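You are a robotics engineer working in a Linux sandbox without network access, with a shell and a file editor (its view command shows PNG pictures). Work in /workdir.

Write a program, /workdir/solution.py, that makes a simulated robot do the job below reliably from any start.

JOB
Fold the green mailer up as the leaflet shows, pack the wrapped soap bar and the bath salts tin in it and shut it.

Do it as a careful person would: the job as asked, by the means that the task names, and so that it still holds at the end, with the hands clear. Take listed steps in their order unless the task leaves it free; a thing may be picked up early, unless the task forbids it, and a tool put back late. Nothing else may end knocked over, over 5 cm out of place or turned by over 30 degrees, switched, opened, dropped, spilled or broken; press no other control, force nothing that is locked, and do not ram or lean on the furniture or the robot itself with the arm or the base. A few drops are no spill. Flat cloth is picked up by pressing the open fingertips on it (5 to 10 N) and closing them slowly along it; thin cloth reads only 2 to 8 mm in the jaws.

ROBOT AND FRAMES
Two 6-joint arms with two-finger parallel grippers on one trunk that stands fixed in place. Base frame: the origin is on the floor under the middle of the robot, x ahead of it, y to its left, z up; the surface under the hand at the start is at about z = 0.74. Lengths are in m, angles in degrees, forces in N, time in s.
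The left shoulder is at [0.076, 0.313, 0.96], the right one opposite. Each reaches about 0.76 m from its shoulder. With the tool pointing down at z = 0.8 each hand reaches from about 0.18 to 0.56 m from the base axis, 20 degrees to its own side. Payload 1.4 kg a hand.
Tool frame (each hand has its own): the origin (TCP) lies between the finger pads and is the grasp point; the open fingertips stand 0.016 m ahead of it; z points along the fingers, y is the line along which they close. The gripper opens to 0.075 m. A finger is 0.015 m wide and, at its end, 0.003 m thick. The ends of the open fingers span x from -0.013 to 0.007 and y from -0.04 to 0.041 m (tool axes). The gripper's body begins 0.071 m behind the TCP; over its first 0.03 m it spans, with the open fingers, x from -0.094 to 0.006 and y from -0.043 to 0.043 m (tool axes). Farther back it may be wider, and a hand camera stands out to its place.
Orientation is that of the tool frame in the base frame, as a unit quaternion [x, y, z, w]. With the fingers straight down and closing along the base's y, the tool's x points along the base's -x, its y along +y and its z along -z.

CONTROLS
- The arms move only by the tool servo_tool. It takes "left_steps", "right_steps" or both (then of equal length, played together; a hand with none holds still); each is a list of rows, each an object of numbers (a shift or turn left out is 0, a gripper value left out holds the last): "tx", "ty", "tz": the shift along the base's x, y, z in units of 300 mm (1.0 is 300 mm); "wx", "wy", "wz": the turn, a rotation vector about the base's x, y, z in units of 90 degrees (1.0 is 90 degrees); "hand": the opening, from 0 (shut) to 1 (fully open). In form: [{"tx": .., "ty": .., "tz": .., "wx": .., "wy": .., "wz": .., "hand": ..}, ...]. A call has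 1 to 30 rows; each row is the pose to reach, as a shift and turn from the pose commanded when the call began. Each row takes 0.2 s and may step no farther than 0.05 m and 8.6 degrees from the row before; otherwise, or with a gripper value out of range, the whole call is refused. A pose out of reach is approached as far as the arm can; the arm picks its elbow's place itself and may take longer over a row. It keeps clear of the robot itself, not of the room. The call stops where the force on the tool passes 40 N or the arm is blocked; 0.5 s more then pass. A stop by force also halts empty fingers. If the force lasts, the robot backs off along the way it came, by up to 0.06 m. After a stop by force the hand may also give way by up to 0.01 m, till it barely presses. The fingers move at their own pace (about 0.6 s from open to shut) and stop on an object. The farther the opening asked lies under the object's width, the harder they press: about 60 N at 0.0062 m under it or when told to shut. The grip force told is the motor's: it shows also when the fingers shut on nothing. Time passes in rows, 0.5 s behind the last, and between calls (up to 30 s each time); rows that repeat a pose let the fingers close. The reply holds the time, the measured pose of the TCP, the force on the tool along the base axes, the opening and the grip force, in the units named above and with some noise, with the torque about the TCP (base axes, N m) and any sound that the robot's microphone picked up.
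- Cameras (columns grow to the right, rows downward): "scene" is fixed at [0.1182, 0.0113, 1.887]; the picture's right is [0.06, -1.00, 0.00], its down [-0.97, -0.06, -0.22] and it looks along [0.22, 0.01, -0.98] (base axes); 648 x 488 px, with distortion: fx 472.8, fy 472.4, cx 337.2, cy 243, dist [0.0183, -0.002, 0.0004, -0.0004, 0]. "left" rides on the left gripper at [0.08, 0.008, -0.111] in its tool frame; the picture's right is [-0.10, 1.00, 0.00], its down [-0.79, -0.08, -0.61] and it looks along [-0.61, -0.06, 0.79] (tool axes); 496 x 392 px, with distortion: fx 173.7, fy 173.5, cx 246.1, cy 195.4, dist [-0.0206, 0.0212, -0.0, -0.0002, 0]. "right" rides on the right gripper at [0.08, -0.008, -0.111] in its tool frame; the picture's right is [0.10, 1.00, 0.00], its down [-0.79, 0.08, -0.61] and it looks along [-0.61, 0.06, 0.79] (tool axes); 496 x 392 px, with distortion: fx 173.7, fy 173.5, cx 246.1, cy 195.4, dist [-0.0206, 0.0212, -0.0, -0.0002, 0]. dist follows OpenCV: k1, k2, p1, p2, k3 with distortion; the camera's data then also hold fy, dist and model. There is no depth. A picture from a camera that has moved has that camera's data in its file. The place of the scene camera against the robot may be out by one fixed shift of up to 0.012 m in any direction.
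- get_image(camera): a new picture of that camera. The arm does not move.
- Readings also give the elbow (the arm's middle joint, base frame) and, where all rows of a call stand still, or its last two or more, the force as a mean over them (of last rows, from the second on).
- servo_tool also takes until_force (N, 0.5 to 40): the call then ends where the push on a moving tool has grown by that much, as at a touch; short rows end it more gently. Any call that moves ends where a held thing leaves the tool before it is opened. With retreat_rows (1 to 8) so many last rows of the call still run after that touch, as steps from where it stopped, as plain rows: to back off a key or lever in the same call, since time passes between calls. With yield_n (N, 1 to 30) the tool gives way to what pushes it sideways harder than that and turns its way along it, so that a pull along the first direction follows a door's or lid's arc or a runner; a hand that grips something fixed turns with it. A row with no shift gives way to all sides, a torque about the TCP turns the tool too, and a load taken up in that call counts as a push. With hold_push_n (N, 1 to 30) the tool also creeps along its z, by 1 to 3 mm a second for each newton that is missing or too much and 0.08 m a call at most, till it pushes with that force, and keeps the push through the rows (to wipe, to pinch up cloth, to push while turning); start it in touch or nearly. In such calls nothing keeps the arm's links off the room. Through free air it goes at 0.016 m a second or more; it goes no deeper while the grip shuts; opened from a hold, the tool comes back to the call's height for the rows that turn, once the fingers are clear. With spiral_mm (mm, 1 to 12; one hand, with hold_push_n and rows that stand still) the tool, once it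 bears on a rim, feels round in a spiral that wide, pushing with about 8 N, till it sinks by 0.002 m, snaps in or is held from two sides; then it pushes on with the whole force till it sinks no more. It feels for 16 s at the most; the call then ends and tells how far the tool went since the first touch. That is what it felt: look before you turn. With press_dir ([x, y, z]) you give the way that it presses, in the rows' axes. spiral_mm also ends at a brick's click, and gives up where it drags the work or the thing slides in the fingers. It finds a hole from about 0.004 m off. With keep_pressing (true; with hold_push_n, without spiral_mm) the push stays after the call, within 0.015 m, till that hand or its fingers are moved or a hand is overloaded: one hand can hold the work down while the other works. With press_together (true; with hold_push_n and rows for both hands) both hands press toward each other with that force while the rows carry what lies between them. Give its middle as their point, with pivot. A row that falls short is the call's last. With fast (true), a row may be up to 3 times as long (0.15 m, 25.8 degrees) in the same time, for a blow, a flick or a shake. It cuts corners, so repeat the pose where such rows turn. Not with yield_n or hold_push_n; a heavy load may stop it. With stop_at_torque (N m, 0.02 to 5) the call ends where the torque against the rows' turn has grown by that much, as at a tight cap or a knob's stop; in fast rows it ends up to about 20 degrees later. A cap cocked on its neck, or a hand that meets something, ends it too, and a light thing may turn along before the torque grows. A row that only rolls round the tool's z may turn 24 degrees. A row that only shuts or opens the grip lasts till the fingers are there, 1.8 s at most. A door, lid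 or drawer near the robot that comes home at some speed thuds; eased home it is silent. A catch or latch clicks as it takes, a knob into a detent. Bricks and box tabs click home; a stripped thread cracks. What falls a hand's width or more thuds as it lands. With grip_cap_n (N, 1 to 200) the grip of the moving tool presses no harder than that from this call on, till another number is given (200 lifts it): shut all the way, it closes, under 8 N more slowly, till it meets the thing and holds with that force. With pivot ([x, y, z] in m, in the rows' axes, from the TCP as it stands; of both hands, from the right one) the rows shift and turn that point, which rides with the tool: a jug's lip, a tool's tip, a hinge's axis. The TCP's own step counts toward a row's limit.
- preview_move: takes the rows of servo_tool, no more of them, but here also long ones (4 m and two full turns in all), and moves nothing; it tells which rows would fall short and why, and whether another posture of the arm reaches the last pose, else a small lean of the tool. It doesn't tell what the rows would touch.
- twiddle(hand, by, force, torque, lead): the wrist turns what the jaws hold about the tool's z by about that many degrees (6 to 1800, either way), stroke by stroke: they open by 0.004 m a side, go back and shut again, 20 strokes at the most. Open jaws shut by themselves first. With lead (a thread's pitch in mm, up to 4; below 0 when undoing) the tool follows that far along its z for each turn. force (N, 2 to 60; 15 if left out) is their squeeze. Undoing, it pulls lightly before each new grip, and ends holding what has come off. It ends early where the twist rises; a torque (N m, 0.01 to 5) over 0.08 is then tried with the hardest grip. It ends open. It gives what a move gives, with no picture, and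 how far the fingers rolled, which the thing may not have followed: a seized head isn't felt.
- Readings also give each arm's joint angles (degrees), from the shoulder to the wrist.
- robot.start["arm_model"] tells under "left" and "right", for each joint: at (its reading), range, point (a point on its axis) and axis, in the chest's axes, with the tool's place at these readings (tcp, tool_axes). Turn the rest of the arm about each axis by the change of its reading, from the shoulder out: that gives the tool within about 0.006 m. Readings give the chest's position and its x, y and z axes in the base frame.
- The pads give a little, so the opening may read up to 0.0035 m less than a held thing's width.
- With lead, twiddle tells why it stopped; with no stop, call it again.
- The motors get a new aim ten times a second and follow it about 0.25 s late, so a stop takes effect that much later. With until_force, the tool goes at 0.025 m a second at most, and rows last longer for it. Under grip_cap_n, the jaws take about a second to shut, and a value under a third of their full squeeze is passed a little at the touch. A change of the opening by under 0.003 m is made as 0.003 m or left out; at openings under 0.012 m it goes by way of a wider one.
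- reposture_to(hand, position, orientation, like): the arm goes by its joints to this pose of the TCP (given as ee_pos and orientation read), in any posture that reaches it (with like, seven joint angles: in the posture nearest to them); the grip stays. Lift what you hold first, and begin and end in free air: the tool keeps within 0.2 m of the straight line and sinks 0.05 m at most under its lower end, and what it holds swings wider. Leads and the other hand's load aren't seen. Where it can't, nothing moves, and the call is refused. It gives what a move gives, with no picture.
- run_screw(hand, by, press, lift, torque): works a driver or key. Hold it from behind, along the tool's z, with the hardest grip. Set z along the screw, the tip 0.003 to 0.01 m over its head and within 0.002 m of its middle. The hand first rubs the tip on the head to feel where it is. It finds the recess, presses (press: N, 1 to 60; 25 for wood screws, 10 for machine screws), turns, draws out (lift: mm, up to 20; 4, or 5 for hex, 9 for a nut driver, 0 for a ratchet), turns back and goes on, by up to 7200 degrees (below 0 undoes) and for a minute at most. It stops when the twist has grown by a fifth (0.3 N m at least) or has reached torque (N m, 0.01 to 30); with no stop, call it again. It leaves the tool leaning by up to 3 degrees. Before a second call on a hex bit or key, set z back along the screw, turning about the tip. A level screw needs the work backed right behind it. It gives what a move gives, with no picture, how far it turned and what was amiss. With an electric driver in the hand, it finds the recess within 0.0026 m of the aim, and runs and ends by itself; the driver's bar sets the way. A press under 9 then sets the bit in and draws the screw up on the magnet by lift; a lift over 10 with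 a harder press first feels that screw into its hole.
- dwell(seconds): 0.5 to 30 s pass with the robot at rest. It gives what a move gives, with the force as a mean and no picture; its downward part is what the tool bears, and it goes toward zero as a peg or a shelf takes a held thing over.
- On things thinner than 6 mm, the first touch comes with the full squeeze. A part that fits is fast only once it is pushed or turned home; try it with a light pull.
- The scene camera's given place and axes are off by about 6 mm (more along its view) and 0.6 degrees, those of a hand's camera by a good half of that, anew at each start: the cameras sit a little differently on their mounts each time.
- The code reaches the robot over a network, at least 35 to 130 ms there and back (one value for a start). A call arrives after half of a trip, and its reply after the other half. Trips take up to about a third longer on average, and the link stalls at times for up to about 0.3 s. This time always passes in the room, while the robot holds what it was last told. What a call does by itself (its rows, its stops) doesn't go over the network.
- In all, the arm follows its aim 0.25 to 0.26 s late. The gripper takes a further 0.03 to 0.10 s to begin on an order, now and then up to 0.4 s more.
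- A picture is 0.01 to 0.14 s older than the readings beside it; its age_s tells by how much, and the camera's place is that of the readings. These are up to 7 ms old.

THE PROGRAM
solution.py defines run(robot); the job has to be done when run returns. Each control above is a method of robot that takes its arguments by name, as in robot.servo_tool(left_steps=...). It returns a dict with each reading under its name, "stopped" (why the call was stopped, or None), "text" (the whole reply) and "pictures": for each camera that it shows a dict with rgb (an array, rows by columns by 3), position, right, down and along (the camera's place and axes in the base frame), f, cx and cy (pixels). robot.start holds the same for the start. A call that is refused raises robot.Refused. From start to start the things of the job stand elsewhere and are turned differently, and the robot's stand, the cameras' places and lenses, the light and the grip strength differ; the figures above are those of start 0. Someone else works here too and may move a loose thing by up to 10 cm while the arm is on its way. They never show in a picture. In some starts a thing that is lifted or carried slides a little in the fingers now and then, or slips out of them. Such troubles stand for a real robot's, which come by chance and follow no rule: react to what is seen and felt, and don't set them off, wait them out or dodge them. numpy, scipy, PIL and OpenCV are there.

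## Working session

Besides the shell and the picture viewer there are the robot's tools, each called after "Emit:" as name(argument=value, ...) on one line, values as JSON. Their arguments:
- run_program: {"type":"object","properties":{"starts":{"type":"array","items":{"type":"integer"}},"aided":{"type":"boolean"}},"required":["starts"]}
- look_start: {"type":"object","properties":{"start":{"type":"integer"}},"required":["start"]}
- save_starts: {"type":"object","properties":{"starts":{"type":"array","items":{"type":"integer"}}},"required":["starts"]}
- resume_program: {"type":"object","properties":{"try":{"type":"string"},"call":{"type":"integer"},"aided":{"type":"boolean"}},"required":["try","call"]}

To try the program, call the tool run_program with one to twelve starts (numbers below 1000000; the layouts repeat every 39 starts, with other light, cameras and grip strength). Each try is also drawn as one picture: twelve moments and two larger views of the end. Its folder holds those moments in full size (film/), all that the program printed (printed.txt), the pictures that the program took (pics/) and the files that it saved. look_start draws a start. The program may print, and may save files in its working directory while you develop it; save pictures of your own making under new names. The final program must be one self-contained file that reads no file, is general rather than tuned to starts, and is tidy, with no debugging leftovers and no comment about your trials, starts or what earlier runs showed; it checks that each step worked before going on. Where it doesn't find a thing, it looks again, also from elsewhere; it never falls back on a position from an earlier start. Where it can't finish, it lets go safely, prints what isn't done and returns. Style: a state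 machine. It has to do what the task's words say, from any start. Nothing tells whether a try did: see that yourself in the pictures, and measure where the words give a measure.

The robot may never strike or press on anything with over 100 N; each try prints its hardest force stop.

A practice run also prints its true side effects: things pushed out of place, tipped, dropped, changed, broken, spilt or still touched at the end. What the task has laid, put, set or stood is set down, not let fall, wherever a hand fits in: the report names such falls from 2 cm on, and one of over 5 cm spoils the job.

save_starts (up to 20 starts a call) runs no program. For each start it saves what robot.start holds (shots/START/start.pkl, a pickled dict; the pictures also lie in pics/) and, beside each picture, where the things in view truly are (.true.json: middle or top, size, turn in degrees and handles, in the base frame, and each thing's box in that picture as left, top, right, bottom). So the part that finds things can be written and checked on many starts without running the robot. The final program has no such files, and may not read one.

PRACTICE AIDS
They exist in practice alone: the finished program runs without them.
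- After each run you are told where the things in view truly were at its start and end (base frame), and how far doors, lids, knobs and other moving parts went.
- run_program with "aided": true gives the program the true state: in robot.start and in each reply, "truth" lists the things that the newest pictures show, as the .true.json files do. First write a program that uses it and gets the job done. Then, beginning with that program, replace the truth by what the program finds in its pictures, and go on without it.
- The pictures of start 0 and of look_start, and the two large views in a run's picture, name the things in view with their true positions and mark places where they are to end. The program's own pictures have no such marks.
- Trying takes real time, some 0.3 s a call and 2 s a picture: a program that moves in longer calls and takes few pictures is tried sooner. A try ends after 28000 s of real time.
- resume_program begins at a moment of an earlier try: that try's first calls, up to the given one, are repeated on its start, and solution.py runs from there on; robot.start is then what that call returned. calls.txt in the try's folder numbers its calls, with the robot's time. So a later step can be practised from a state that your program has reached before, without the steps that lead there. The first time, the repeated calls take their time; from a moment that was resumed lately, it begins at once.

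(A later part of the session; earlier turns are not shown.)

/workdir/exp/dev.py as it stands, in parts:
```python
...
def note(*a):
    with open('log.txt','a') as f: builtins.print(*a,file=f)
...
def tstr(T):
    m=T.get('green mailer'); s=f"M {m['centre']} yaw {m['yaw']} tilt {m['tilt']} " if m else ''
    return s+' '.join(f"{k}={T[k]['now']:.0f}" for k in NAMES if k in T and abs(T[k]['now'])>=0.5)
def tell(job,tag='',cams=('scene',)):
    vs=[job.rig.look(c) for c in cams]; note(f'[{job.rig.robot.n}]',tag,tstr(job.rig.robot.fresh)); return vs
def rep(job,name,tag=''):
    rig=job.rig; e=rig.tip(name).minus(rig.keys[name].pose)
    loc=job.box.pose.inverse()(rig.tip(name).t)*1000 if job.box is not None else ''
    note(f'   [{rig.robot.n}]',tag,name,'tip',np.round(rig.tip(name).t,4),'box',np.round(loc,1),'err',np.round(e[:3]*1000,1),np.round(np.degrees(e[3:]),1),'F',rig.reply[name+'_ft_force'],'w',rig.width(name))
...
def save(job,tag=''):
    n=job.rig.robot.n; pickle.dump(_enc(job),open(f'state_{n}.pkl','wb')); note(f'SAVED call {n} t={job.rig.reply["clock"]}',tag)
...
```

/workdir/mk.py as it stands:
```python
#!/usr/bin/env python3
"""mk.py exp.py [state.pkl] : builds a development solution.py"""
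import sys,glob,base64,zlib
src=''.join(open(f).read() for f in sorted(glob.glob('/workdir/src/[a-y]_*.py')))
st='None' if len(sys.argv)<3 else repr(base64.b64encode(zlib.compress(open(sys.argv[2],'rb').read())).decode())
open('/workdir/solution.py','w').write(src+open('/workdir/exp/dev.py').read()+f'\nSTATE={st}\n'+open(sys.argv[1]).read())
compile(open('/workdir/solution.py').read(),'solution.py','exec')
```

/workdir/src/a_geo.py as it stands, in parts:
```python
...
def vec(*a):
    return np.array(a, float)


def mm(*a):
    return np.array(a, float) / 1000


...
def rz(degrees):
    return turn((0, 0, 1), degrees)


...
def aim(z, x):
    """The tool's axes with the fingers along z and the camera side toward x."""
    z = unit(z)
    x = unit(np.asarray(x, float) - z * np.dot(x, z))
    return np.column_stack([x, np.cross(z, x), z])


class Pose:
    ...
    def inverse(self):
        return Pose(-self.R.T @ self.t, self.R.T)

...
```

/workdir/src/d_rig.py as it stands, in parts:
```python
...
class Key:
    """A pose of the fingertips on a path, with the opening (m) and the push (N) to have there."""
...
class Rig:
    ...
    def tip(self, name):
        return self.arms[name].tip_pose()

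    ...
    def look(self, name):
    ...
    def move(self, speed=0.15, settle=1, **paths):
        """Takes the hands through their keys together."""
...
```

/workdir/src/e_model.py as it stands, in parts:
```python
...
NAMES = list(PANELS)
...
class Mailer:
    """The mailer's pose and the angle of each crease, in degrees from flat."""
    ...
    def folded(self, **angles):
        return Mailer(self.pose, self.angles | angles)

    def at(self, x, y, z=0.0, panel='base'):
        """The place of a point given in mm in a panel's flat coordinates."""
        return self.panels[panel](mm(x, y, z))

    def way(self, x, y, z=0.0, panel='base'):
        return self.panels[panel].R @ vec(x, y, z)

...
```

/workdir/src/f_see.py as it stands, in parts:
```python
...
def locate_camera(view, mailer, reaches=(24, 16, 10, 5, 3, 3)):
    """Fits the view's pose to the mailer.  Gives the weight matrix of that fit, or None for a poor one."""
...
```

View /workdir/start0/pics/000_scene.png

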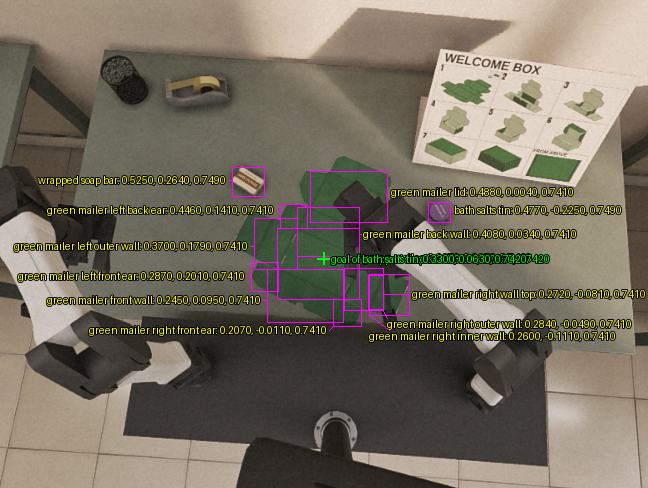

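View /workdir/runs/010_start8/film.png

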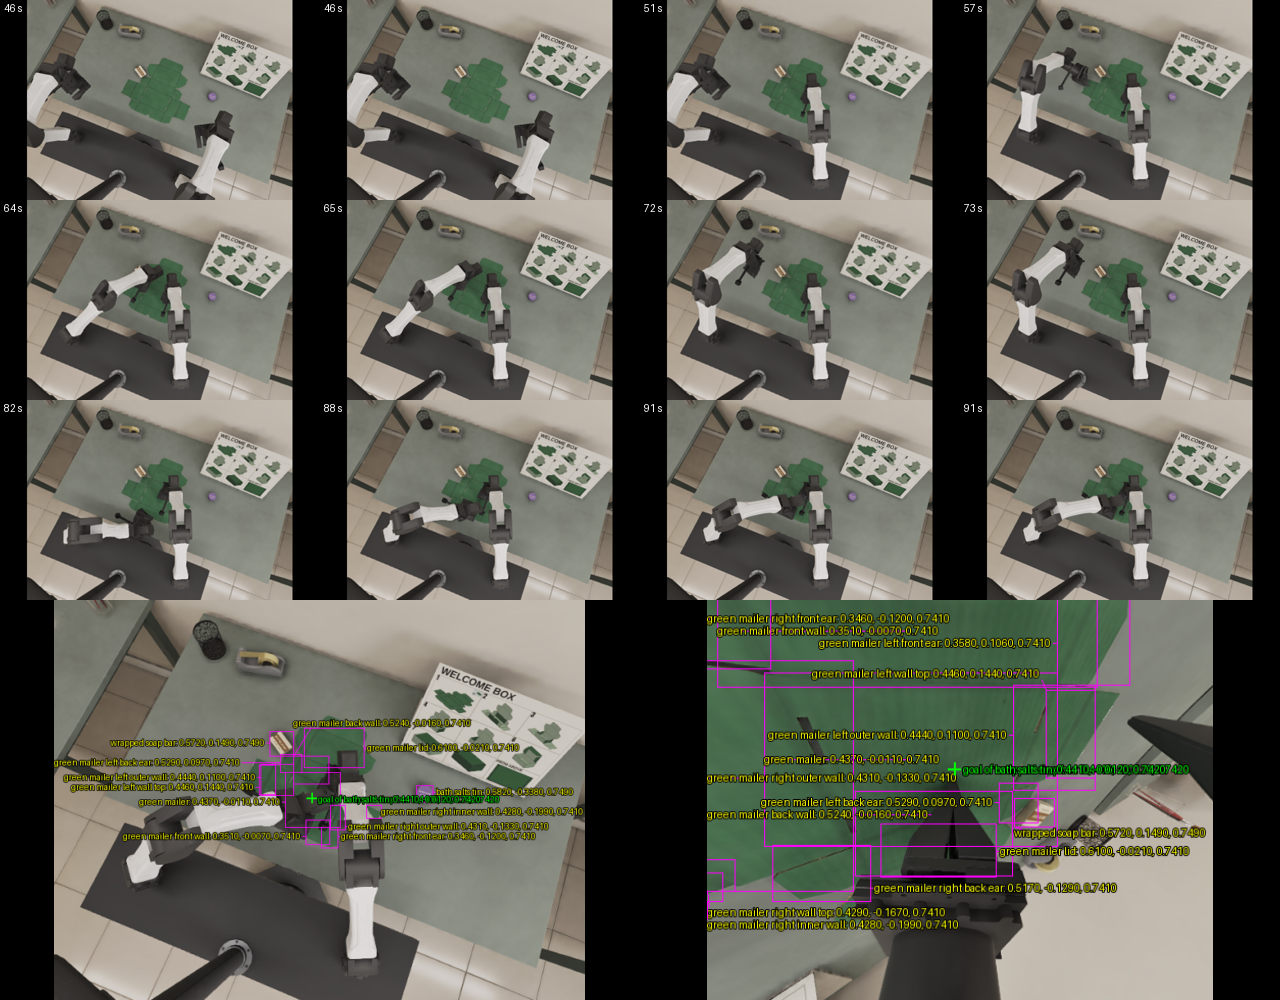

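```bash
cd /workdir && cat runs/009_start8/log.txt | cut -c1-200; echo; cat runs/010_start8/log.txt | cut -c1-200; cat shots/8/pics/000_scene.true.json | head -c 5000
```

```text
   [38]  right tip [ 0.4264 -0.0718  0.7377] box [53.6 -3.  -3.3] err [-3.2 -3.3 -4.3] [-0.9  0.6 -0.1] F [0.2, 0.1, 13.7] w 0.0
   [40] down left tip [0.4474 0.1972 0.7595] box [-216.2   -0.4   18.5] err [-0.3  0.6 -2.7] [-0.2  0.2  0.1] F [-5.2, -0.5, 2.4] w 0.0499
   [41] in left tip [0.4465 0.1835 0.7604] box [-202.5   -0.4   19.4] err [-0.4 -0.2 -1.7] [ 0.3 -0.3 -0.2] F [3.8, 5.5, -1.6] w 0.0502
[42] th 55 M [0.437, -0.011, 0.741] yaw -93.0 tilt 0 
   [43] 2 left tip [0.4468 0.1821 0.7647] box [-201.1    0.    23.7] err [-0.  -0.8 -1.4] [-0.8  0.2  0.2] F [5.4, 5.0, -2.3] w 0.0502
[44] phi 2 M [0.437, -0.011, 0.741] yaw -93.0 tilt 0 topL=2 innerL=2
   [45] 5 left tip [0.4465 0.1801 0.7717] box [-199.2   -0.1   30.7] err [-0.2 -1.2 -0.1] [-1.1 -0.3 -0. ] F [6.3, 5.2, -2.2] w 0.0502
[46] phi 5 M [0.437, -0.011, 0.741] yaw -93.0 tilt 0 topL=5 innerL=5
   [47] 10 left tip [0.4463 0.1753 0.7814] box [-194.3   -0.    40.4] err [-0.2 -3.   0.2] [-1.3  0.  -0.1] F [5.8, 4.2, -2.2] w 0.0502
[48] phi 10 M [0.437, -0.011, 0.741] yaw -93.0 tilt 0 topL=11 innerL=11
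   [49] 18 left tip [0.443  0.1614 0.7968] box [-180.2   -2.4   55.8] err [ -3.1 -10.3   1.2] [-1.8  0.5 -0.7] F [5.4, 0.3, -2.1] w 0.0499
[50] phi 18 M [0.437, -0.011, 0.741] yaw -93.0 tilt 0 outerL=1 topL=-1 innerL=-1
[52] released M [0.437, -0.011, 0.741] yaw -93.0 tilt 0 outerL=1 topL=-1 innerL=-1
   [54] down left tip [0.4458 0.1903 0.7531] box [-209.2   -1.5   12.1] err [-1.5 -0.2 -2.4] [0.2 0.2 0. ] F [-0.2, -0.7, 5.2] w 0.0499
   [55] in left tip [0.4456 0.1764 0.7544] box [-195.3   -0.7   13.4] err [-0.8 -1.1 -1.1] [ 0.  -0.  -0.4] F [3.6, 3.6, -0.4] w 0.0502
[56] th 35 M [0.437, -0.011, 0.741] yaw -93.0 tilt 0 
   [57] 2 left tip [0.4453 0.1753 0.759 ] box [-194.3   -1.    18. ] err [-1.1 -1.6 -0.1] [-1.1  0.1 -0.4] F [6.0, 4.5, -2.3] w 0.0502
[58] phi 2 M [0.437, -0.011, 0.741] yaw -93.0 tilt 0 topL=2 innerL=2
   [59] 5 left tip [0.4452 0.1739 0.7625] box [-192.9   -1.    21.5] err [-1.1 -1.9 -2.1] [-0.8  0.3 -0.3] F [3.6, 3.7, -2.4] w 0.0502
[60] phi 5 M [0.437, -0.011, 0.741] yaw -93.0 tilt 0 topL=4 innerL=4
   [61] 10 left tip [0.4455 0.1695 0.7736] box [-188.5   -0.4   32.6] err [-0.7 -3.9 -0. ] [-1.4  0.1 -0.4] F [-0.1, 3.3, -2.5] w 0.0502
[62] phi 10 M [0.437, -0.011, 0.741] yaw -93.0 tilt 0 topL=10 innerL=10
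   [63] 18 left tip [0.4452 0.1615 0.7865] box [-180.5   -0.1   45.5] err [-0.6 -6.3 -0.9] [-1.5  0.1 -0.4] F [1.2, 2.6, -1.6] w 0.0502
[64] phi 18 M [0.437, -0.011, 0.741] yaw -93.0 tilt 0 outerL=4 topL=15 innerL=14
[66] released M [0.437, -0.011, 0.741] yaw -93.0 tilt 0 outerL=1 topL=-1 innerL=-0
   [68] down left tip [0.4447 0.1863 0.7447] box [-205.2   -2.3    3.7] err [-2.3 -0.5 -2.3] [ 0.1  0.3 -0.3] F [-0.6, -0.7, 4.6] w 0.0499
   [69] in left tip [0.4456 0.1722 0.7457] box [-191.2   -0.5    4.7] err [-0.6 -1.6 -1.3] [-0.4  0.2 -0.2] F [-2.8, 3.8, 2.5] w 0.0502
[70] th 15 M [0.437, -0.011, 0.741] yaw -93.0 tilt 0 outerL=1 topL=-1 innerL=-0
   [71] 2 left tip [0.4456 0.1718 0.7486] box [-190.8   -0.4    7.6] err [-0.5 -1.8 -1.9] [-0.9  0.4 -0.2] F [0.7, 4.5, -3.8] w 0.0502
[72] phi 2 M [0.437, -0.011, 0.741] yaw -93.0 tilt 0 outerL=2
   [73] 5 left tip [0.4457 0.171  0.7541] box [-190.    -0.3   13.1] err [-0.4 -1.9 -1.8] [-0.8 -0.  -0.4] F [1.7, 4.2, -2.3] w 0.0502
[74] phi 5 M [0.437, -0.011, 0.741] yaw -93.0 tilt 0 outerL=2 topL=3 innerL=3
   [75] 10 left tip [0.4443 0.1523 0.7634] box [-171.2   -0.4   22.4] err [ -1.7 -19.   -1.2] [-3.1  0.2 -0.7] F [-1.3, 0.5, -2.7] w 0.0499
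[76] phi 10 M [0.437, -0.011, 0.741] yaw -93.0 tilt 0 
   [77] 18 left tip [0.4457 0.1442 0.7772] box [-163.3    1.6   36.2] err [  0.  -22.8  -1. ] [-4.3 -0.1 -0.3] F [-6.1, 2.3, 1.0] w 0.0499
[78] phi 18 M [0.437, -0.011, 0.741] yaw -93.0 tilt 0 
[80] released M [0.437, -0.011, 0.741] yaw -93.0 tilt 0 
   [82] down left tip [0.445  0.1876 0.7393] box [-206.5   -2.1   -1.7] err [-2.   1.6 -0.7] [0.1 0.3 0.2] F [-2.5, 0.5, 5.0] w 0.0499
   [83] in left tip [0.4458 0.1706 0.7396] box [-189.6   -0.1   -1.4] err [-0.3 -2.4 -0.4] [-0.4  0.3 -0.1] F [-1.9, 4.4, 2.6] w 0.0502
[84] th 0 M [0.437, -0.011, 0.741] yaw -93.0 tilt 0 
   [85] 2 left tip [0.4411 0.1546 0.7422] box [-173.3   -3.8    1.2] err [ -5.  -18.4  -1.3] [-3.2  0.5 -0.3] F [0.2, -0.2, -2.3] w 0.0499
[86] phi 2 M [0.437, -0.011, 0.741] yaw -93.0 tilt 0 
   [87] 5 left tip [0.4462 0.1502 0.749 ] box [-169.3    1.7    8. ] err [  0.1 -22.5   0.1] [-4.8 -0.2 -0.2] F [-5.7, 2.5, 0.6] w 0.0499
[88] phi 5 M [0.437, -0.011, 0.741] yaw -93.0 tilt 0 
   [89] 10 left tip [0.4468 0.1475 0.7563] box [-166.6    2.4   15.3] err [  0.7 -24.2  -1.3] [-4.9 -0.4 -0.1] F [-4.5, 3.3, 1.8] w 0.0499
[90] phi 10 M [0.437, -0.011, 0.741] yaw -93.0 tilt 0 
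   [91] 18 left tip [0.4468 0.1451 0.7663] box [-164.3    2.6   25.3] err [  1.  -23.2  -5.1] [-4.7 -0.7  0.2] F [-6.5, 3.1, 0.2] w 0.0499
[92] phi 18 M [0.437, -0.011, 0.741] yaw -93.0 tilt 0 
[94] released M [0.437, -0.011, 0.741] yaw -93.0 tilt 0 
SAVED call 94 t=97.0 end

   [41] in left tip [0.4467 0.1803 0.7575] box [-199.3    0.1   16.5] err [ 0.1  0.  -1.2] [ 0.1 -0.3 -0.3] F [5.1, 5.3, -1.1] w 0.0502
   [42] 20 left tip [0.4446 0.1547 0.7771] box [-173.7   -0.3   36.1] err [ -1.5 -17.3   3.6] [-3.4  0.3 -0.6] F [2.9, -0.3, -2.4] w 0.0499
[43] phi 20 M [0.437, -0.01, 0.741] yaw -93.0 tilt 0 
   [44] 40 left tip [0.4439 0.1438 0.7806] box [-162.7   -0.2   39.6] err [ -1.3 -15.4  -4.2] [-3.   0.2 -0.5] F [-5.4, 0.9, 1.3] w 0.0499
[45] phi 40 M [0.437, -0.01, 0.741] yaw -93.0 tilt 0 
   [46] 60 left tip [0.444  0.1295 0.7821] box [-148.5    0.8   41.1] err [ -0.1 -13.5  -8.8] [-2.7 -0.  -0.2] F [-6.5, 3.5, 0.9] w 0.0499
[47] phi 60 M [0.437, -0.01, 0.741] yaw -93.0 tilt 0 
   [48] 80 left tip [0.4444 0.1155 0.7769] box [-134.5    2.2   35.9] err [  1.5 -10.2 -14.3] [-2.6 -0.2  0.4] F [-8.1, 5.5, 0.4] w 0.0499
[49] phi 80 M [0.437, -0.01, 0.741] yaw -93.0 tilt 0 
[52] released M [0.437, -0.01, 0.741] yaw -93.0 tilt 0 
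[55] released M [0.437, -0.01, 0.741] yaw -93.0 tilt 0 
[58] 5 s M [0.437, -0.01, 0.741] yaw -93.0 tilt 0 
   [61]  right tip [ 0.4471 -0.022   0.7375] box [ 2.5 14.3 -3.5] err [-5.8 -2.1 -6.5] [-0.8  0.8  0.4] F [0.1, 0.1, 14.0] w 0.0
   [64] in left tip [0.3386 0.0252 0.76  ] box [-37.2 -97.2  19. ] err [ 1.1 -2.9  2.9] [-0.4 -0.4 -0.2] F [-6.0, 2.2, 5.8] w 0.0502
   [65] 15 left tip [0.3595 0.0205 0.7771] box [-33.9 -76.   36.1] err [17.  -7.2  8.4] [-1.7 -4.1  0.8] F [-0.8, -0.3, -3.1] w 0.0499
[66] phi 15 M [0.437, -0.011, 0.741] yaw -93.0 tilt 0 
   [67] 30 left tip [0.3689 0.0204 0.7837] box [-34.5 -66.7  42.7] err [18.2 -6.8  5.1] [-1.5 -3.9  0.6] F [-3.0, 3.7, 1.2] w 0.0499
[68] phi 30 M [0.437, -0.011, 0.741] yaw -93.0 tilt 0 
   [69] 45 left tip [0.3777 0.0211 0.7842] box [-35.7 -57.9  43.2] err [16.4 -5.4 -2.1] [-1.5 -3.6  0.4] F [-4.3, 3.4, 0.4] w 0.0499
[70] phi 45 M [0.437, -0.011, 0.741] yaw -93.0 tilt 0 
   [71] 60 left tip [0.3768 0.0215 0.7841] box [-36.1 -58.8  43.1] err [ 2.9 -4.1 -6.7] [ -2.2 -15.4   0.5] F [-4.3, 3.6, 1.0] w 0.0499
[72] phi 60 M [0.437, -0.011, 0.741] yaw -93.0 tilt 0 
[75] released M [0.437, -0.011, 0.741] yaw -93.0 tilt 0 
SAVED call 75 t=91.3 end
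{"time_s": 0.0, "things": [{"name": "green mailer", "centre": [0.437, -0.01, 0.741], "size": [0.181, 0.112, 0.002], "yaw": -93.0, "tilt": 0, "foot_top_z": [0.74, 0.742], "box": [273, 210, 354, 276]}, {"name": "wrapped soap bar", "centre": [0.572, 0.149, 0.749], "size": [0.07, 0.046, 0.018], "yaw": -123.0, "tilt": 0, "foot_top_z": [0.74, 0.758], "box": [263, 160, 292, 190]}, {"name": "green mailer inside", "top": [0.441, -0.011, 0.742], "size": [0.142, 0.086], "yaw": -93.0}, {"name": "bath salts tin", "centre": [0.582, -0.338, 0.749], "size": [0.051, 0.051, 0.018], "yaw": 94.0, "tilt": 0, "foot_top_z": [0.74, 0.758], "box": [442, 226, 462, 246]}, {"name": "green mailer left inner wall", "centre": [0.447, 0.178, 0.741], "handles": [[0.448, 0.2, 0.741]], "moves": "turns", "axis": [1.0, -0.05, 0.0], "pivot": [0.445, 0.147, 0.741], "now": 0.0, "shut_open": [90.0, 0.0], "box": [229, 193, 268, 237]}, {"name": "green mailer left wall top", "centre": [0.445, 0.145, 0.741], "moves": "turns", "axis": [1.0, -0.05, 0.0], "pivot": [0.445, 0.142, 0.741], "now": 0.0, "shut_open": [90.0, 0.0], "box": [250, 201, 269, 237]}, {"name": "green mailer right inner wall", "centre": [0.428, -0.198, 0.741], "handles": [[0.427, -0.221, 0.741]], "moves": "turns", "axis": [-1.0, 0.05, 0.0], "pivot": [0.429, -0.168, 0.741], "now": 0.0, "shut_open": [90.0, 0.0], "box": [361, 249, 398, 295]}, {"name": "green mailer left front ear", "centre": [0.358, 0.107, 0.741], "handles": [[0.363, 0.126, 0.741]], "moves": "turns", "axis": [1.0, -0.05, 0.0], "pivot": [0.354, 0.082, 0.741], "now": -0.0, "shut_open": [90.0, 0.0], "box": [248, 241, 273, 269]}, {"name": "green mailer left outer wall", "centre": [0.443, 0.111, 0.741], "moves": "turns", "axis": [1.0, -0.05, 0.0], "pivot": [0.442, 0.08, 0.741], "now": -0.0,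 "shut_open": [90.0, 0.0], "box": [251, 201, 291, 248]}, {"name": "green mailer right wall top", "centre": [0.43, -0.165, 0.741], "moves": "turns", "axis": [-1.0, 0.05, 0.0], "pivot": [0.43, -0.163, 0.741], "now": 0.0, "shut_open": [90.0, 0.0], "box": [360, 248, 378, 286]}]}
```

```bash
cd /workdir && cat > exp/e8.py <<'E'
def main(job):
    rig=job.rig; b=job.box
    Rr=b.pose.R@aim((-0.2,0,-1),(0,-1,0))
    rig.move(right=Key(b.at(50,0,40),Rr,0.0))
    rig.move(speed=0.05,right=[Key(b.at(50,0,1),Rr),Key(b.at(50,0,1),Rr,push=(0,0,-15))]); rep(job,'right')
    w=0.07
    for th,D in ((60,3),(60,8),(60,15),(45,8),(70,8)):
        R=b.pose.R@aim((np.sin(np.radians(th)),0,-np.cos(np.radians(th))),(0,-1,0))
        def key(r,dz,push,down=0):
            return Key(b.at(-r,0,dz)-R@vec(0,w/2,0),R,w,push=b.way(push,0,-down))
        def show(tag):
            v=tell(job,tag,('left',))[0]
            p=b.pose.inverse()(rig.tip('left')(vec(0,w/2,0)))*1000
            p0=v.pose; ok=locate_camera(v,b,(6,4,3,3))
            pv=b.pose.inverse()((v.pose@rig.arms['left'].tip_in_camera)(vec(0,w/2,0)))*1000
            note('      finger',p.round(1),'seen',pv.round(1),ok is not None,rig.reply['left_ft_force'])
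        try:
            rig.move(left=key(228,30,0))
            rig.move(speed=0.05,left=[key(228,3,0)]); show(f'th {th} D {D} above')
            rig.move(speed=0.05,left=[key(228,0,0),key(228,0,0,D)],settle=2); show('down')
            for r,N in ((217,0.5*D),(212,D),(202,D+2),(190,D+2)):
                rig.move(speed=0.03,left=key(r,0,N,D),settle=2); show(f'in {r} {N}')
            rig.move(speed=0.05,left=[key(225,0,0,0),key(240,10,0)]); tell(job,'released',('left',))
        except Trouble as e: note(e)
E
./mk.py exp/e8.py runs/008_start8/state_36.pkl
```

```text
(no output)
```

Emit:
resume_program(try="008_start8", call=36, aided=true)

```text
start 8: the program ran to its end; ended at 113 s after 77 calls; force stops 0; side effects: pillow box is still touched; picture: runs/011_start8/film.png
truly, at the start (base frame, m): green mailer middle [0.437, -0.01, 0.741], turned -93.0 degrees; wrapped soap bar middle [0.572, 0.149, 0.749], turned -123.0 degrees; green mailer inside top [0.441, -0.011, 0.742], turned -93.0 degrees; bath salts tin middle [0.582, -0.338, 0.749], turned 94.0 degrees; green mailer left inner wall middle [0.447, 0.178, 0.741], turned to 0.0 degrees (shut 90.0, open 0.0); green mailer left wall top middle [0.445, 0.145, 0.741], turned to 0.0 degrees (shut 90.0, open 0.0); green mailer right inner wall middle [0.428, -0.198, 0.741], turned to 0.0 degrees (shut 90.0, open 0.0); green mailer left front ear middle [0.358, 0.107, 0.741], turned to -0.0 degrees (shut 90.0, open 0.0); green mailer left outer wall middle [0.443, 0.111, 0.741], turned to -0.0 degrees (shut 90.0, open 0.0); green mailer right wall top middle [0.43, -0.165, 0.741], turned to 0.0 degrees (shut 90.0, open 0.0)
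truly, at the end (base frame, m): green mailer middle [0.438, -0.03, 0.741], turned -92.0 degrees; wrapped soap bar middle [0.572, 0.149, 0.749], turned -123.0 degrees; green mailer inside top [0.442, -0.031, 0.742], turned -92.0 degrees; bath salts tin middle [0.582, -0.338, 0.749], turned 94.0 degrees; green mailer right outer wall middle [0.433, -0.152, 0.741], turned to 0.0 degrees (shut 90.0, open 0.0); green mailer left inner wall middle [0.446, 0.158, 0.741], turned to 0.0 degrees (shut 90.0, open 0.0); green mailer right wall top middle [0.432, -0.186, 0.741], turned to 0.0 degrees (shut 90.0, open 0.0); green mailer front wall middle [0.352, -0.027, 0.741], turned to 0.0 degrees (shut 90.0, open 0.0); green mailer back wall middle [0.525, -0.034, 0.741], turned to 0.0 degrees (shut 90.0, open 0.0); green mailer right front ear middle [0.348, -0.14, 0.741], turned to 0.0 degrees (shut 90.0, open 0.0); green mailer right back ear middle [0.519, -0.147, 0.741], turned to 0.0 degrees (shut 90.0, open 0.0); green mailer left wall top middle [0.444, 0.125, 0.741], turned to -0.0 degrees (shut 90.0, open 0.0); green mailer right inner wall middle [0.431, -0.218, 0.741], turned to 0.0 degrees (shut 90.0, open 0.0); green mailer left outer wall middle [0.443, 0.091, 0.741], turned to 0.0 degrees (shut 90.0, open 0.0); green mailer left back ear middle [0.528, 0.079, 0.741], turned to 0.1 degrees (shut 90.0, open 0.0); green mailer left front ear middle [0.357, 0.086, 0.741], turned to 0.0 degrees (shut 90.0, open 0.0)
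truly, parts that move: green mailer left inner wall turns from 90 (shut) to 0 (open) degrees: 0 at the start, 0 to 0.1 on the way, 0 at the end; green mailer left wall top turns from 90 (shut) to 0 (open) degrees: 0 at the start, -0.1 to 0.1 on the way, -0 at the end; green mailer right inner wall turns from 90 (shut) to 0 (open) degrees: 0 at the start, 0 to 0 on the way, 0 at the end; green mailer left front ear turns from 90 (shut) to 0 (open) degrees: -0 at the start, -0 to -0 on the way, 0 at the end; green mailer left outer wall turns from 90 (shut) to 0 (open) degrees: -0 at the start, -0 to -0 on the way, 0 at the end; green mailer right wall top turns from 90 (shut) to 0 (open) degrees: 0 at the start, 0 to 0 on the way, 0 at the end; green mailer right front ear turns from 90 (shut) to 0 (open) degrees: -0 at the start, -0 to -0 on the way, 0 at the end; green mailer right outer wall turns from 90 (shut) to 0 (open) degrees: -0 at the start, -0 to -0 on the way, 0 at the end
```

```bash
cd /workdir && ./lg 160
```

```text
== /workdir/runs/011_start8
   [38]  right tip [ 0.4257 -0.0721  0.7372] box [53.9 -3.6 -3.8] err [-3.9 -3.6 -4.8] [-0.9  0.7  0. ] F [-0.1, 0.1, 16.3] w 0.0
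[41] th 60 D 3 above M [0.437, -0.01, 0.741] yaw -93.0 tilt 0 
      finger [-227.4   -2.2    3. ] seen [-223.6   -1.     7.6] True [-5.1, -2.2, 3.1]
[43] down M [0.437, -0.01, 0.741] yaw -93.0 tilt 0 
      finger [-229.9    2.5   -1.8] seen [-226.     3.2    2.2] True [-2.9, -0.6, 5.1]
[45] in 217 1.5 M [0.437, -0.01, 0.741] yaw -93.0 tilt 0 
      finger [-224.5    3.    -2. ] seen [-220.9    4.     2.2] True [5.7, 6.1, 1.7]
[47] in 212 3 M [0.437, -0.01, 0.741] yaw -93.0 tilt 0 
      finger [-217.3    3.1   -1.7] seen [-214.1    4.3    2. ] True [4.5, 6.1, 1.2]
[49] in 202 5 M [0.437, -0.01, 0.741] yaw -93.0 tilt 0 
      finger [-215.7    3.    -1.8] seen [-214.9    4.3    1.9] True [1.4, 10.5, 1.5]
[51] in 190 5 M [0.438, -0.017, 0.741] yaw -93.0 tilt 0 
      finger [-208.4    4.6   -2. ] seen [-213.9    4.3    2.2] True [5.1, 13.0, 2.5]
[53] released M [0.438, -0.017, 0.741] yaw -93.0 tilt 0 
[56] th 60 D 8 above M [0.438, -0.017, 0.741] yaw -93.0 tilt 0 
      finger [-227.    -0.7    4.5] seen [-230.3   -0.7    8.2] True [-5.4, -3.2, 2.7]
[58] down M [0.438, -0.017, 0.741] yaw -93.0 tilt 0 
      finger [-230.2    1.1   -4.2] seen [-232.     0.2    2.2] True [-2.1, -0.9, 9.0]
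[60] in 217 4.0 M [0.438, -0.017, 0.741] yaw -93.0 tilt 0 
      finger [-228.     1.1   -3.4] seen [-231.6    0.2    2.1] True [3.2, 8.5, 6.0]
[62] in 212 8 M [0.438, -0.017, 0.741] yaw -93.0 tilt 0 
      finger [-218.8    2.4   -3. ] seen [-224.3    2.1    2.7] True [1.9, 8.5, 7.3]
[64] in 202 10 M [0.438, -0.017, 0.741] yaw -93.0 tilt 0 
      finger [-208.7    3.1   -2.6] seen [-215.1    2.9    2.4] True [3.6, 11.3, 6.3]
[66] in 190 10 M [0.438, -0.017, 0.741] yaw -93.0 tilt 0 
      finger [-208.1    3.3   -2.6] seen [-213.7    3.     2. ] True [4.3, 16.1, 7.9]
[68] released M [0.438, -0.017, 0.741] yaw -93.0 tilt 0 
[71] th 60 D 15 above M [0.438, -0.017, 0.741] yaw -93.0 tilt 0 
      finger [-226.4    0.9    5.2] seen [-230.1    0.8    8.9] True [-3.6, -1.4, 1.8]
[73] down M [0.438, -0.017, 0.741] yaw -93.0 tilt 0 
      finger [-230.4   -0.2   -5.9] seen [-231.3   -0.9    2. ] True [-1.1, -1.2, 14.8]
[75] in 217 7.5 M [0.438, -0.017, 0.741] yaw -93.0 tilt 0 
      finger [-227.7   -0.6   -5.3] seen [-231.1   -1.     2. ] True [3.3, 10.9, 13.0]
[77] in 212 15 M [0.438, -0.017, 0.741] yaw -93.0 tilt 0 
      finger [-224.2   -0.5   -4.5] seen [-230.3   -1.     1.9] True [0.6, 16.6, 19.0]
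[79] in 202 17 M [0.438, -0.017, 0.741] yaw -93.0 tilt 0 
      finger [-208.1    2.8   -3.9] seen [-215.1    2.6    2.3] True [3.5, 15.6, 14.2]
[81] in 190 17 M [0.438, -0.017, 0.741] yaw -93.0 tilt 0 
      finger [-206.7    2.6   -3.8] seen [-214.9    2.6    2.1] True [3.4, 18.9, 15.2]
[83] released M [0.438, -0.018, 0.741] yaw -93.0 tilt 0 
[86] th 45 D 8 above M [0.438, -0.018, 0.741] yaw -93.0 tilt 0 
      finger [-226.6   -0.7    3.7] seen [-230.9   -1.4    7.8] True [0.5, 0.4, 1.3]
[88] down M [0.438, -0.018, 0.741] yaw -93.0 tilt 0 
      finger [-230.6    0.4   -3.7] seen [-233.8   -0.9    2.6] True [-0.7, 0.1, 10.4]
[90] in 217 4.0 M [0.438, -0.018, 0.741] yaw -93.0 tilt 0 
      finger [-228.3    0.7   -3. ] seen [-232.9   -0.8    2.3] True [4.2, 7.5, 5.7]
[92] in 212 8 M [0.438, -0.018, 0.741] yaw -93.0 tilt 0 
      finger [-225.1    0.6   -2.9] seen [-232.1   -0.5    2.3] True [0.4, 11.0, 11.6]
[94] in 202 10 M [0.438, -0.019, 0.741] yaw -93.0 tilt 0 
      finger [-206.5    1.7   -2.1] seen [-216.6    1.4    2.4] True [0.2, 9.9, 5.7]
[96] in 190 10 M [0.438, -0.023, 0.741] yaw -93.0 tilt 0 
      finger [-201.8    2.    -2.1] seen [-214.6    1.2    2.5] True [4.7, 12.5, 7.1]
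[98] released M [0.438, -0.023, 0.741] yaw -93.0 tilt 0 
[101] th 70 D 8 above M [0.438, -0.023, 0.741] yaw -93.0 tilt 0 
      finger [-227.6   -0.7    4.3] seen [-235.6    0.2    8.3] True [-5.1, -2.2, 2.9]
[103] down M [0.438, -0.023, 0.741] yaw -93.0 tilt 0 
      finger [-230.     0.9   -4.5] seen [-236.4    1.8    1.8] True [2.1, -0.9, 8.4]
[105] in 217 4.0 M [0.438, -0.023, 0.741] yaw -93.0 tilt 0 
      finger [-227.3    1.3   -3.7] seen [-236.     1.7    2.2] True [3.7, 8.7, 5.4]
[107] in 212 8 M [0.438, -0.023, 0.741] yaw -93.0 tilt 0 
      finger [-214.7    1.9   -3.1] seen [-224.7    2.9    2.6] True [2.8, 6.6, 5.7]
[109] in 202 10 M [0.438, -0.023, 0.741] yaw -93.0 tilt 0 
      finger [-203.4    1.8   -2.9] seen [-213.6    3.1    2.4] True [1.8, 9.4, 5.1]
[111] in 190 10 M [0.438, -0.03, 0.741] yaw -92.0 tilt 0 
      finger [-195.7   -2.1   -3.5] seen [-213.2   -0.4    1.9] True [4.3, 12.6, 5.3]
[113] released M [0.438, -0.03, 0.741] yaw -92.0 tilt 0 
SAVED call 113 t=113.2 end
```

```bash
cd /workdir && cat > exp/e9.py <<'E'
def main(job):
    rig=job.rig; b0=job.box
    Rr=b0.pose.R@aim((-0.2,0,-1),(0,-1,0))
    rig.move(right=Key(b0.at(50,0,40),Rr,0.0))
    rig.move(speed=0.05,right=[Key(b0.at(50,0,1),Rr),Key(b0.at(50,0,1),Rr,push=(0,0,-20))]); rep(job,'right')
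    S=lambda a:np.sin(np.radians(a)); C=lambda a:np.cos(np.radians(a))
    trials=[('pad',th) for th in (-10,0,10,20,30,40,50,60,70)]+[('shut',th) for th in (-30,-20,-10,0,20,40,65)]+[('camside',th) for th in (-20,0,20)]
    for kind,th in trials:
        b=b0; N=4
        w={'pad':0.07,'shut':0.0,'camside':0.0}[kind]
        R0=aim((S(th),0,-C(th)),(1,0,0) if kind=='camside' else (0,-1,0))
        off={'pad':vec(0,w/2,0),'shut':vec(0,0,0),'camside':mm(6,0,0)}[kind]
        if kind=='camside': R0=rz(-20)@R0
        def key(r,dz,push,down=0):
            R=b.pose.R@R0
            return Key(b.at(-r,0,dz)-R@off,R,w,push=b.way(push,0,-down))
        def show(tag):
            v=rig.look('left'); T=rig.robot.fresh
            p0=v.pose; bb=b.folded(**{k:T[k]['now'] for k in NAMES[1:] if k in T}); ok=locate_camera(v,bb,(12,6,4,3,3))
            pv=b.pose.inverse()((v.pose@rig.arms['left'].tip_in_camera)(off))*1000
            note('     ',tag,'seen',pv.round(1),ok is not None,rig.reply['left_ft_force'],tstr(T)[30:])
            return Mailer(p0@v.pose.inverse()@b.pose)
        try:
            note(kind,th)
            rig.move(left=key(226,15,0)); b=show('hover')
            rig.move(speed=0.04,left=[key(226,2,0),key(226,2,0,3)],settle=1)
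            rig.move(speed=0.02,left=[key(217,2,2,3),key(217,2,N,2)],settle=2); show('in')
            rig.move(speed=0.01,left=[key(217,2,N,0),key(217,10,N)]); show('up 8')
            rig.move(speed=0.02,left=[key(215,22,N)]); show('up 20')
            rig.move(speed=0.1,left=[key(230,22,0,0)])
        except Trouble as e: note(e)
E
./mk.py exp/e9.py runs/008_start8/state_36.pkl
```

```text
(no output)
```

Emit:
resume_program(try="008_start8", call=36, aided=true)

```text
start 8: the program ran to its end; ended at 233 s after 192 calls; force stops 0; side effects: pillow box is still touched; picture: runs/012_start8/film.png
truly, at the start (base frame, m): green mailer middle [0.437, -0.01, 0.741], turned -93.0 degrees; wrapped soap bar middle [0.572, 0.149, 0.749], turned -123.0 degrees; green mailer inside top [0.441, -0.011, 0.742], turned -93.0 degrees; bath salts tin middle [0.582, -0.338, 0.749], turned 94.0 degrees; green mailer left inner wall middle [0.447, 0.178, 0.741], turned to 0.0 degrees (shut 90.0, open 0.0); green mailer left wall top middle [0.445, 0.145, 0.741], turned to 0.0 degrees (shut 90.0, open 0.0); green mailer right inner wall middle [0.428, -0.198, 0.741], turned to 0.0 degrees (shut 90.0, open 0.0); green mailer left front ear middle [0.358, 0.107, 0.741], turned to -0.0 degrees (shut 90.0, open 0.0); green mailer left outer wall middle [0.443, 0.111, 0.741], turned to -0.0 degrees (shut 90.0, open 0.0); green mailer right wall top middle [0.43, -0.165, 0.741], turned to 0.0 degrees (shut 90.0, open 0.0)
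truly, at the end (base frame, m): green mailer middle [0.437, -0.011, 0.741], turned -93.0 degrees; wrapped soap bar middle [0.572, 0.149, 0.749], turned -123.0 degrees; green mailer inside top [0.441, -0.012, 0.742], turned -93.0 degrees; bath salts tin middle [0.582, -0.338, 0.749], turned 94.0 degrees; green mailer left inner wall middle [0.446, 0.176, 0.741], turned to 0.3 degrees (shut 90.0, open 0.0); green mailer right outer wall middle [0.431, -0.133, 0.741], turned to 0.0 degrees (shut 90.0, open 0.0); green mailer left wall top middle [0.445, 0.144, 0.741], turned to 0.2 degrees (shut 90.0, open 0.0); green mailer right wall top middle [0.429, -0.167, 0.741], turned to -0.0 degrees (shut 90.0, open 0.0); green mailer right back ear middle [0.517, -0.129, 0.741], turned to 0.0 degrees (shut 90.0, open 0.0); green mailer right front ear middle [0.346, -0.12, 0.741], turned to 0.0 degrees (shut 90.0, open 0.0); green mailer back wall middle [0.524, -0.016, 0.741], turned to 0.0 degrees (shut 90.0, open 0.0); green mailer front wall middle [0.351, -0.007, 0.741], turned to 0.0 degrees (shut 90.0, open 0.0); green mailer left outer wall middle [0.443, 0.11, 0.741], turned to -0.0 degrees (shut 90.0, open 0.0); green mailer right inner wall middle [0.428, -0.199, 0.741], turned to -0.0 degrees (shut 90.0, open 0.0); green mailer left back ear middle [0.528, 0.097, 0.741], turned to 0.0 degrees (shut 90.0, open 0.0); green mailer left front ear middle [0.357, 0.106, 0.741], turned to 0.0 degrees (shut 90.0, open 0.0)
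truly, parts that move: green mailer left inner wall turns from 90 (shut) to 0 (open) degrees: 0 at the start, -0.2 to 10.7 on the way, 0.3 at the end; green mailer left wall top turns from 90 (shut) to 0 (open) degrees: 0 at the start, -0.4 to 10.7 on the way, 0.2 at the end; green mailer right inner wall turns from 90 (shut) to 0 (open) degrees: 0 at the start, 0 to 0 on the way, -0 at the end; green mailer left front ear turns from 90 (shut) to 0 (open) degrees: -0 at the start, -0 to -0 on the way, 0 at the end; green mailer left outer wall turns from 90 (shut) to 0 (open) degrees: -0 at the start, -0 to 7.9 on the way, -0 at the end; green mailer right wall top turns from 90 (shut) to 0 (open) degrees: 0 at the start, 0 to 0 on the way, -0 at the end; green mailer right front ear turns from 90 (shut) to 0 (open) degrees: -0 at the start, -0 to -0 on the way, 0 at the end; green mailer right outer wall turns from 90 (shut) to 0 (open) degrees: -0 at the start, -0 to -0 on the way, 0 at the end
```

```bash
cd /workdir && ./lg 160
```

```text
== /workdir/runs/012_start8
   [38]  right tip [ 0.4264 -0.0728  0.7364] box [54.5 -2.9 -4.6] err [-3.2 -4.3 -5.6] [-1.1  0.5 -0. ] F [-0.4, -0.6, 21.2] w 0.0
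pad -10
      hover seen [-225.5   -0.4   16. ] True [-6.3, 2.2, 0.8] 3.0 tilt 0 
      in seen [-223.    -0.5   13.6] True [-3.9, 7.9, 7.0] 3.0 tilt 0 
      up 8 seen [-200.3    0.8    9.9] True [-0.5, -0.3, -1.2] 3.0 tilt 0 
      up 20 seen [-197.6    2.3   16.5] True [0.9, 0.4, -3.4] 3.0 tilt 0 
pad 0
      hover seen [-227.6   -1.    14.7] True [5.6, -2.0, -2.3] 3.0 tilt 0 
      in seen [-210.5   -0.9    0.7] True [-3.4, 3.3, 3.5] 3.0 tilt 0 
      up 8 seen [-203.2    2.3    6.5] True [0.6, -0.3, -3.4] 3.0 tilt 0 
      up 20 seen [-196.     1.    19.1] True [3.3, -0.6, -1.8] 3.0 tilt 0 
pad 10
      hover seen [-226.1   -2.3   13.1] True [5.3, -1.0, -2.1] 3.0 tilt 0 
      in seen [-216.9   -2.8    0.2] True [-3.6, 4.4, 2.4] 3.0 tilt 0 
      up 8 seen [-216.4   -3.1    6.9] True [-0.7, 2.0, -2.1] 3.0 tilt 0 outerL=2 topL=1 innerL=1
      up 20 seen [-199.3   -0.7   20.5] True [0.0, 0.3, -2.9] 3.0 tilt 0 topL=1 innerL=1
pad 20
      hover seen [-227.    -1.7   16.4] True [-0.3, 0.3, 2.2] 3.0 tilt 0 topL=1 innerL=1
      in seen [-217.    -0.8    0.6] True [-5.6, 3.7, 3.0] 3.0 tilt 0 topL=1 innerL=1
      up 8 seen [-215.    -1.3    5.9] True [0.4, 1.4, -3.0] 3.0 tilt 0 outerL=2 topL=2 innerL=1
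      up 20 seen [-214.9   -0.7   18.6] True [-0.1, 4.2, -2.5] 3.0 tilt 0 outerL=3 topL=6 innerL=6
pad 30
      hover seen [-226.7   -0.1   17.2] True [0.1, -0.2, 1.0] 3.0 tilt 0 innerL=1
      in seen [-217.1   -1.     1.2] True [5.0, 3.1, -0.4] 3.0 tilt 0 innerL=0
      up 8 seen [-215.    -1.4    5.3] True [0.5, 2.2, -2.2] 3.0 tilt 0 outerL=2 topL=1 innerL=1
      up 20 seen [-199.7   -2.2   22.3] True [1.3, 0.7, -1.8] 3.0 tilt 0 topL=1 innerL=1
pad 40
      hover seen [-225.2   -1.2   17.3] True [-5.3, -1.6, 1.1] 3.0 tilt 0 topL=1 innerL=1
      in seen [-212.8   -1.5    1.5] True [2.3, 2.1, -0.7] 3.0 tilt 0 outerL=3 topL=1 innerL=1
      up 8 seen [-208.    -3.9    7.6] True [-0.1, 0.4, -2.4] 3.0 tilt 0 outerL=5 topL=2 innerL=2
      up 20 seen [-209.4   -2.8   18.5] True [0.4, 1.4, -2.8] 3.0 tilt 0 outerL=8 topL=4 innerL=4
pad 50
      hover seen [-224.1    0.8   17.9] True [-4.9, -2.1, 0.9] 3.0 tilt 0 topL=0 innerL=1
      in seen [-214.7   -0.3    2.1] True [3.8, 5.5, -0.5] 93.0 tilt 0 topL=0 innerL=1
      up 8 seen [-212.    -3.4    9. ] True [1.3, 0.9, -3.7] 93.0 tilt 0 
      up 20 seen [-201.3   -3.8   23.4] True [4.2, 2.2, -2.4] 93.0 tilt 0 
pad 60
      hover seen [-222.9    0.7   18.5] True [-6.0, -3.0, 1.1] 93.0 tilt 0 
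      in seen [-214.9    1.3    2.3] True [4.2, 4.3, 0.4] 93.0 tilt 0 
      up 8 seen [-212.9   -5.1    6.7] True [4.8, 1.9, -2.3] 93.0 tilt 0 
      up 20 seen [-204.3   -2.9   23.3] True [4.8, 1.6, -2.8] 93.0 tilt 0 
pad 70
      hover seen [-222.4    0.7   16.6] True [-5.0, -2.7, 2.1] 93.0 tilt 0 
      in seen [-214.3    2.     2. ] True [4.7, 6.4, 0.8] 93.0 tilt 0 
      up 8 seen [-212.8   -4.1    8.1] True [4.2, 3.1, -3.3] 93.0 tilt 0 
      up 20 seen [-206.1   -2.1   22.1] True [6.3, 3.4, -3.7] 93.0 tilt 0 
shut -30
      hover seen [-224.3    0.2   13.3] False [-6.1, 3.2, 1.4] 93.0 tilt 0 
      in seen [-217.9    0.3   -1.8] False [-5.5, 9.5, 2.6] 93.0 tilt 0 
      up 8 seen [-217.1   -0.2    7.5] False [0.8, 4.6, -2.6] 93.0 tilt 0 topL=4 innerL=4
      up 20 seen [-214.1    0.4   20.9] False [1.3, 3.9, -1.7] 93.0 tilt 0 topL=11 innerL=11
shut -20
      hover seen [-228.2   -0.9   12.6] False [5.1, -2.9, -2.2] 93.0 tilt 0 
      in seen [-217.4    0.6   -2.3] False [-4.2, 7.7, 2.5] 93.0 tilt 0 
      up 8 seen [-216.7    0.2    6.9] False [0.9, 4.4, -2.7] 93.0 tilt 0 topL=4 innerL=4
      up 20 seen [-213.9    0.5   20.4] False [1.6, 3.9, -1.9] 93.0 tilt 0 outerL=1 topL=9 innerL=9
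shut -10
      hover seen [-226.7   -0.3   12.5] False [6.2, -1.8, -2.2] 93.0 tilt 0 
      in seen [-200.1    1.6   -0.9] False [-4.6, 2.9, 0.8] 93.0 tilt 0 
      up 8 seen [-199.7    1.5    8.8] True [-0.8, 0.5, -3.3] 93.0 tilt 0 
      up 20 seen [-196.7    0.7   21.5] True [-0.4, 1.3, -3.0] 93.0 tilt 0 
shut 0
      hover seen [-226.    -1.2   16. ] True [5.7, -2.0, -1.5] 93.0 tilt 0 
      in seen [-217.4   -0.7   -0.7] True [-3.4, 3.9, 2.9] 93.0 tilt 0 
      up 8 seen [-216.4   -0.9    5.1] True [0.8, 1.5, -3.6] 93.0 tilt 0 outerL=1 topL=2 innerL=2
      up 20 seen [-215.8   -2.3   19.7] True [0.1, 3.5, -2.0] 93.0 tilt 0 outerL=3 topL=6 innerL=6
shut 20
      hover seen [-226.7   -0.9   19.1] True [-0.4, 0.6, 2.3] 93.0 tilt 0 
      in seen [-217.9    0.5    1.8] True [-0.3, 4.0, 0.8] 93.0 tilt 0 
      up 8 seen [-206.9   -2.1    9.3] True [1.5, 0.5, -2.7] 93.0 tilt 0 
      up 20 seen [-202.1   -2.    21.1] True [0.9, 0.3, -2.7] 93.0 tilt 0 
shut 40
      hover seen [-224.9    1.3   19.6] True [-5.9, -1.4, 1.6] 93.0 tilt 0 
      in seen [-216.    -0.7    2. ] True [6.1, 5.3, -0.7] 93.0 tilt 0 
      up 8 seen [-210.5   -3.5   10.4] True [5.1, 0.7, -2.5] 93.0 tilt 0 outerL=1 topL=1 innerL=1
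      up 20 seen [-203.4   -3.5   27. ] True [4.6, 1.5, -3.3] 93.0 tilt 0 outerL=1 topL=1 innerL=1
shut 65
      hover seen [-223.9    1.    18. ] True [-4.4, -3.3, 1.9] 93.0 tilt 0 outerL=1 topL=1 innerL=1
      in seen [-210.3    1.1    0.9] True [2.7, 3.6, -0.5] 93.0 tilt 0 topL=1 innerL=1
      up 8 seen [-209.3   -3.7    6.2] True [4.8, 2.3, -3.7] 93.0 tilt 0 topL=1 innerL=1
      up 20 seen [-204.    -2.4   24.2] True [5.0, 3.2, -3.1] 93.0 tilt 0 topL=1 innerL=1
camside -20
      hover seen [-225.4    0.1   15.9] False [-4.3, 2.2, 1.1] 93.0 tilt 0 topL=1 innerL=1
      in seen [-216.1   -3.5   -1.3] False [-3.9, 5.8, 1.2] 93.0 tilt 0 topL=1 innerL=1
      up 8 seen [-202.     0.2    8.2] False [0.7, 0.7, -2.6] 93.0 tilt 0 topL=1 innerL=1
      up 20 seen [-196.     2.5   21.2] False [0.7, 0.7, -3.6] 93.0 tilt 0 topL=1 innerL=1
camside 0
      hover seen [-227.8    0.4   15.2] False [-5.6, -0.1, 1.6] 93.0 tilt 0 topL=1 innerL=1
      in seen [-217.    -4.7   -2.6] False [-3.6, 5.1, 2.4] 93.0 tilt 0 topL=1 innerL=1
      up 8 seen [-214.2   -4.8    7.5] False [-0.8, 2.0, -2.2] 93.0 tilt 0 outerL=3 topL=2 innerL=2
      up 20 seen [-213.1   -4.5   20.4] False [0.1, 3.4, -1.9] 93.0 tilt 0 outerL=4 topL=8 innerL=8
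camside 20
      hover seen [-227.5    0.3   13.4] False [-5.7, -1.1, 2.0] 93.0 tilt 0 
      in seen [-203.1   -1.2    4.7] False [3.5, 0.1, -0.6] 93.0 tilt 0 
      up 8 seen [-202.1   -1.    12.7] False [2.8, -0.8, -2.7] 93.0 tilt 0 
      up 20 seen [-199.2   -2.5   26.3] False [-1.5, -0.2, -2.2] 93.0 tilt 0 
SAVED call 228 t=232.9 end
```

```bash
cd /workdir && cat > exp/e10.py <<'E'
S=lambda a:np.sin(np.radians(a)); C=lambda a:np.cos(np.radians(a))
def main(job):
    rig=job.rig; b0=job.box
    Rr=b0.pose.R@aim((-0.4,0,-1),(0,-1,0))
    rig.move(right=Key(b0.at(60,0,40),Rr,0.0))
    rig.move(speed=0.05,right=[Key(b0.at(60,0,1),Rr),Key(b0.at(60,0,1),Rr,push=(0,0,-20))]); rep(job,'right')
    b=b0; N=6
    def key(r,dz,th,push=(0,0,0)):
        return Key(b.at(-r,0,dz),b.pose.R@aim((S(th),0,-C(th)),(0,-1,0)),0,push=b.way(*push))
    for top in (20,40):
        rig.move(left=key(228,15,-15))
        rig.move(speed=0.04,left=[key(228,0,-15),key(228,0,-15,(0,0,-3))])
        rig.move(speed=0.02,left=[key(219,0,-15,(2,0,-3)),key(219,0,-15,(N,0,-2))])
        rig.move(speed=0.02,left=[key(157+62*C(a),62*S(a),-15,(N*C(a),0,-N*S(a))) for a in range(5,top+1,5)]); tell(job,f'up {top}',('left',))
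        rig.move(speed=0.05,left=[key(235,62*S(top),-15)]); tell(job,'released',('left',))
    rig.move(left=key(235,15,55))
    rig.move(speed=0.05,left=[key(235,0,55,(0,0,-1)),key(205,0,55,(2,0,-1)),key(190,6,55),key(135,6,55)]); tell(job,'under',('left','scene'))
    save(job)
    def arc(a,r=44): return key(90.8+r*C(a)+4*S(a),r*S(a)-4*C(a)+(4 if a<20 else 0),max(55-a*0.75,-35))
    a0=10
    for top in (45,70,90,110,130,150):
        rig.move(speed=0.08,left=[arc(a) for a in range(a0,top+1,5)]); tell(job,f'at {top}',('left','scene'))
        a0=max(10,top-60)
        rig.move(speed=0.08,left=[arc(a) for a in range(top,a0-1,-5)]); tell(job,f'back to {a0}',('left','scene'))
E
./mk.py exp/e10.py runs/008_start8/state_36.pkl
```

```text
(no output)
```

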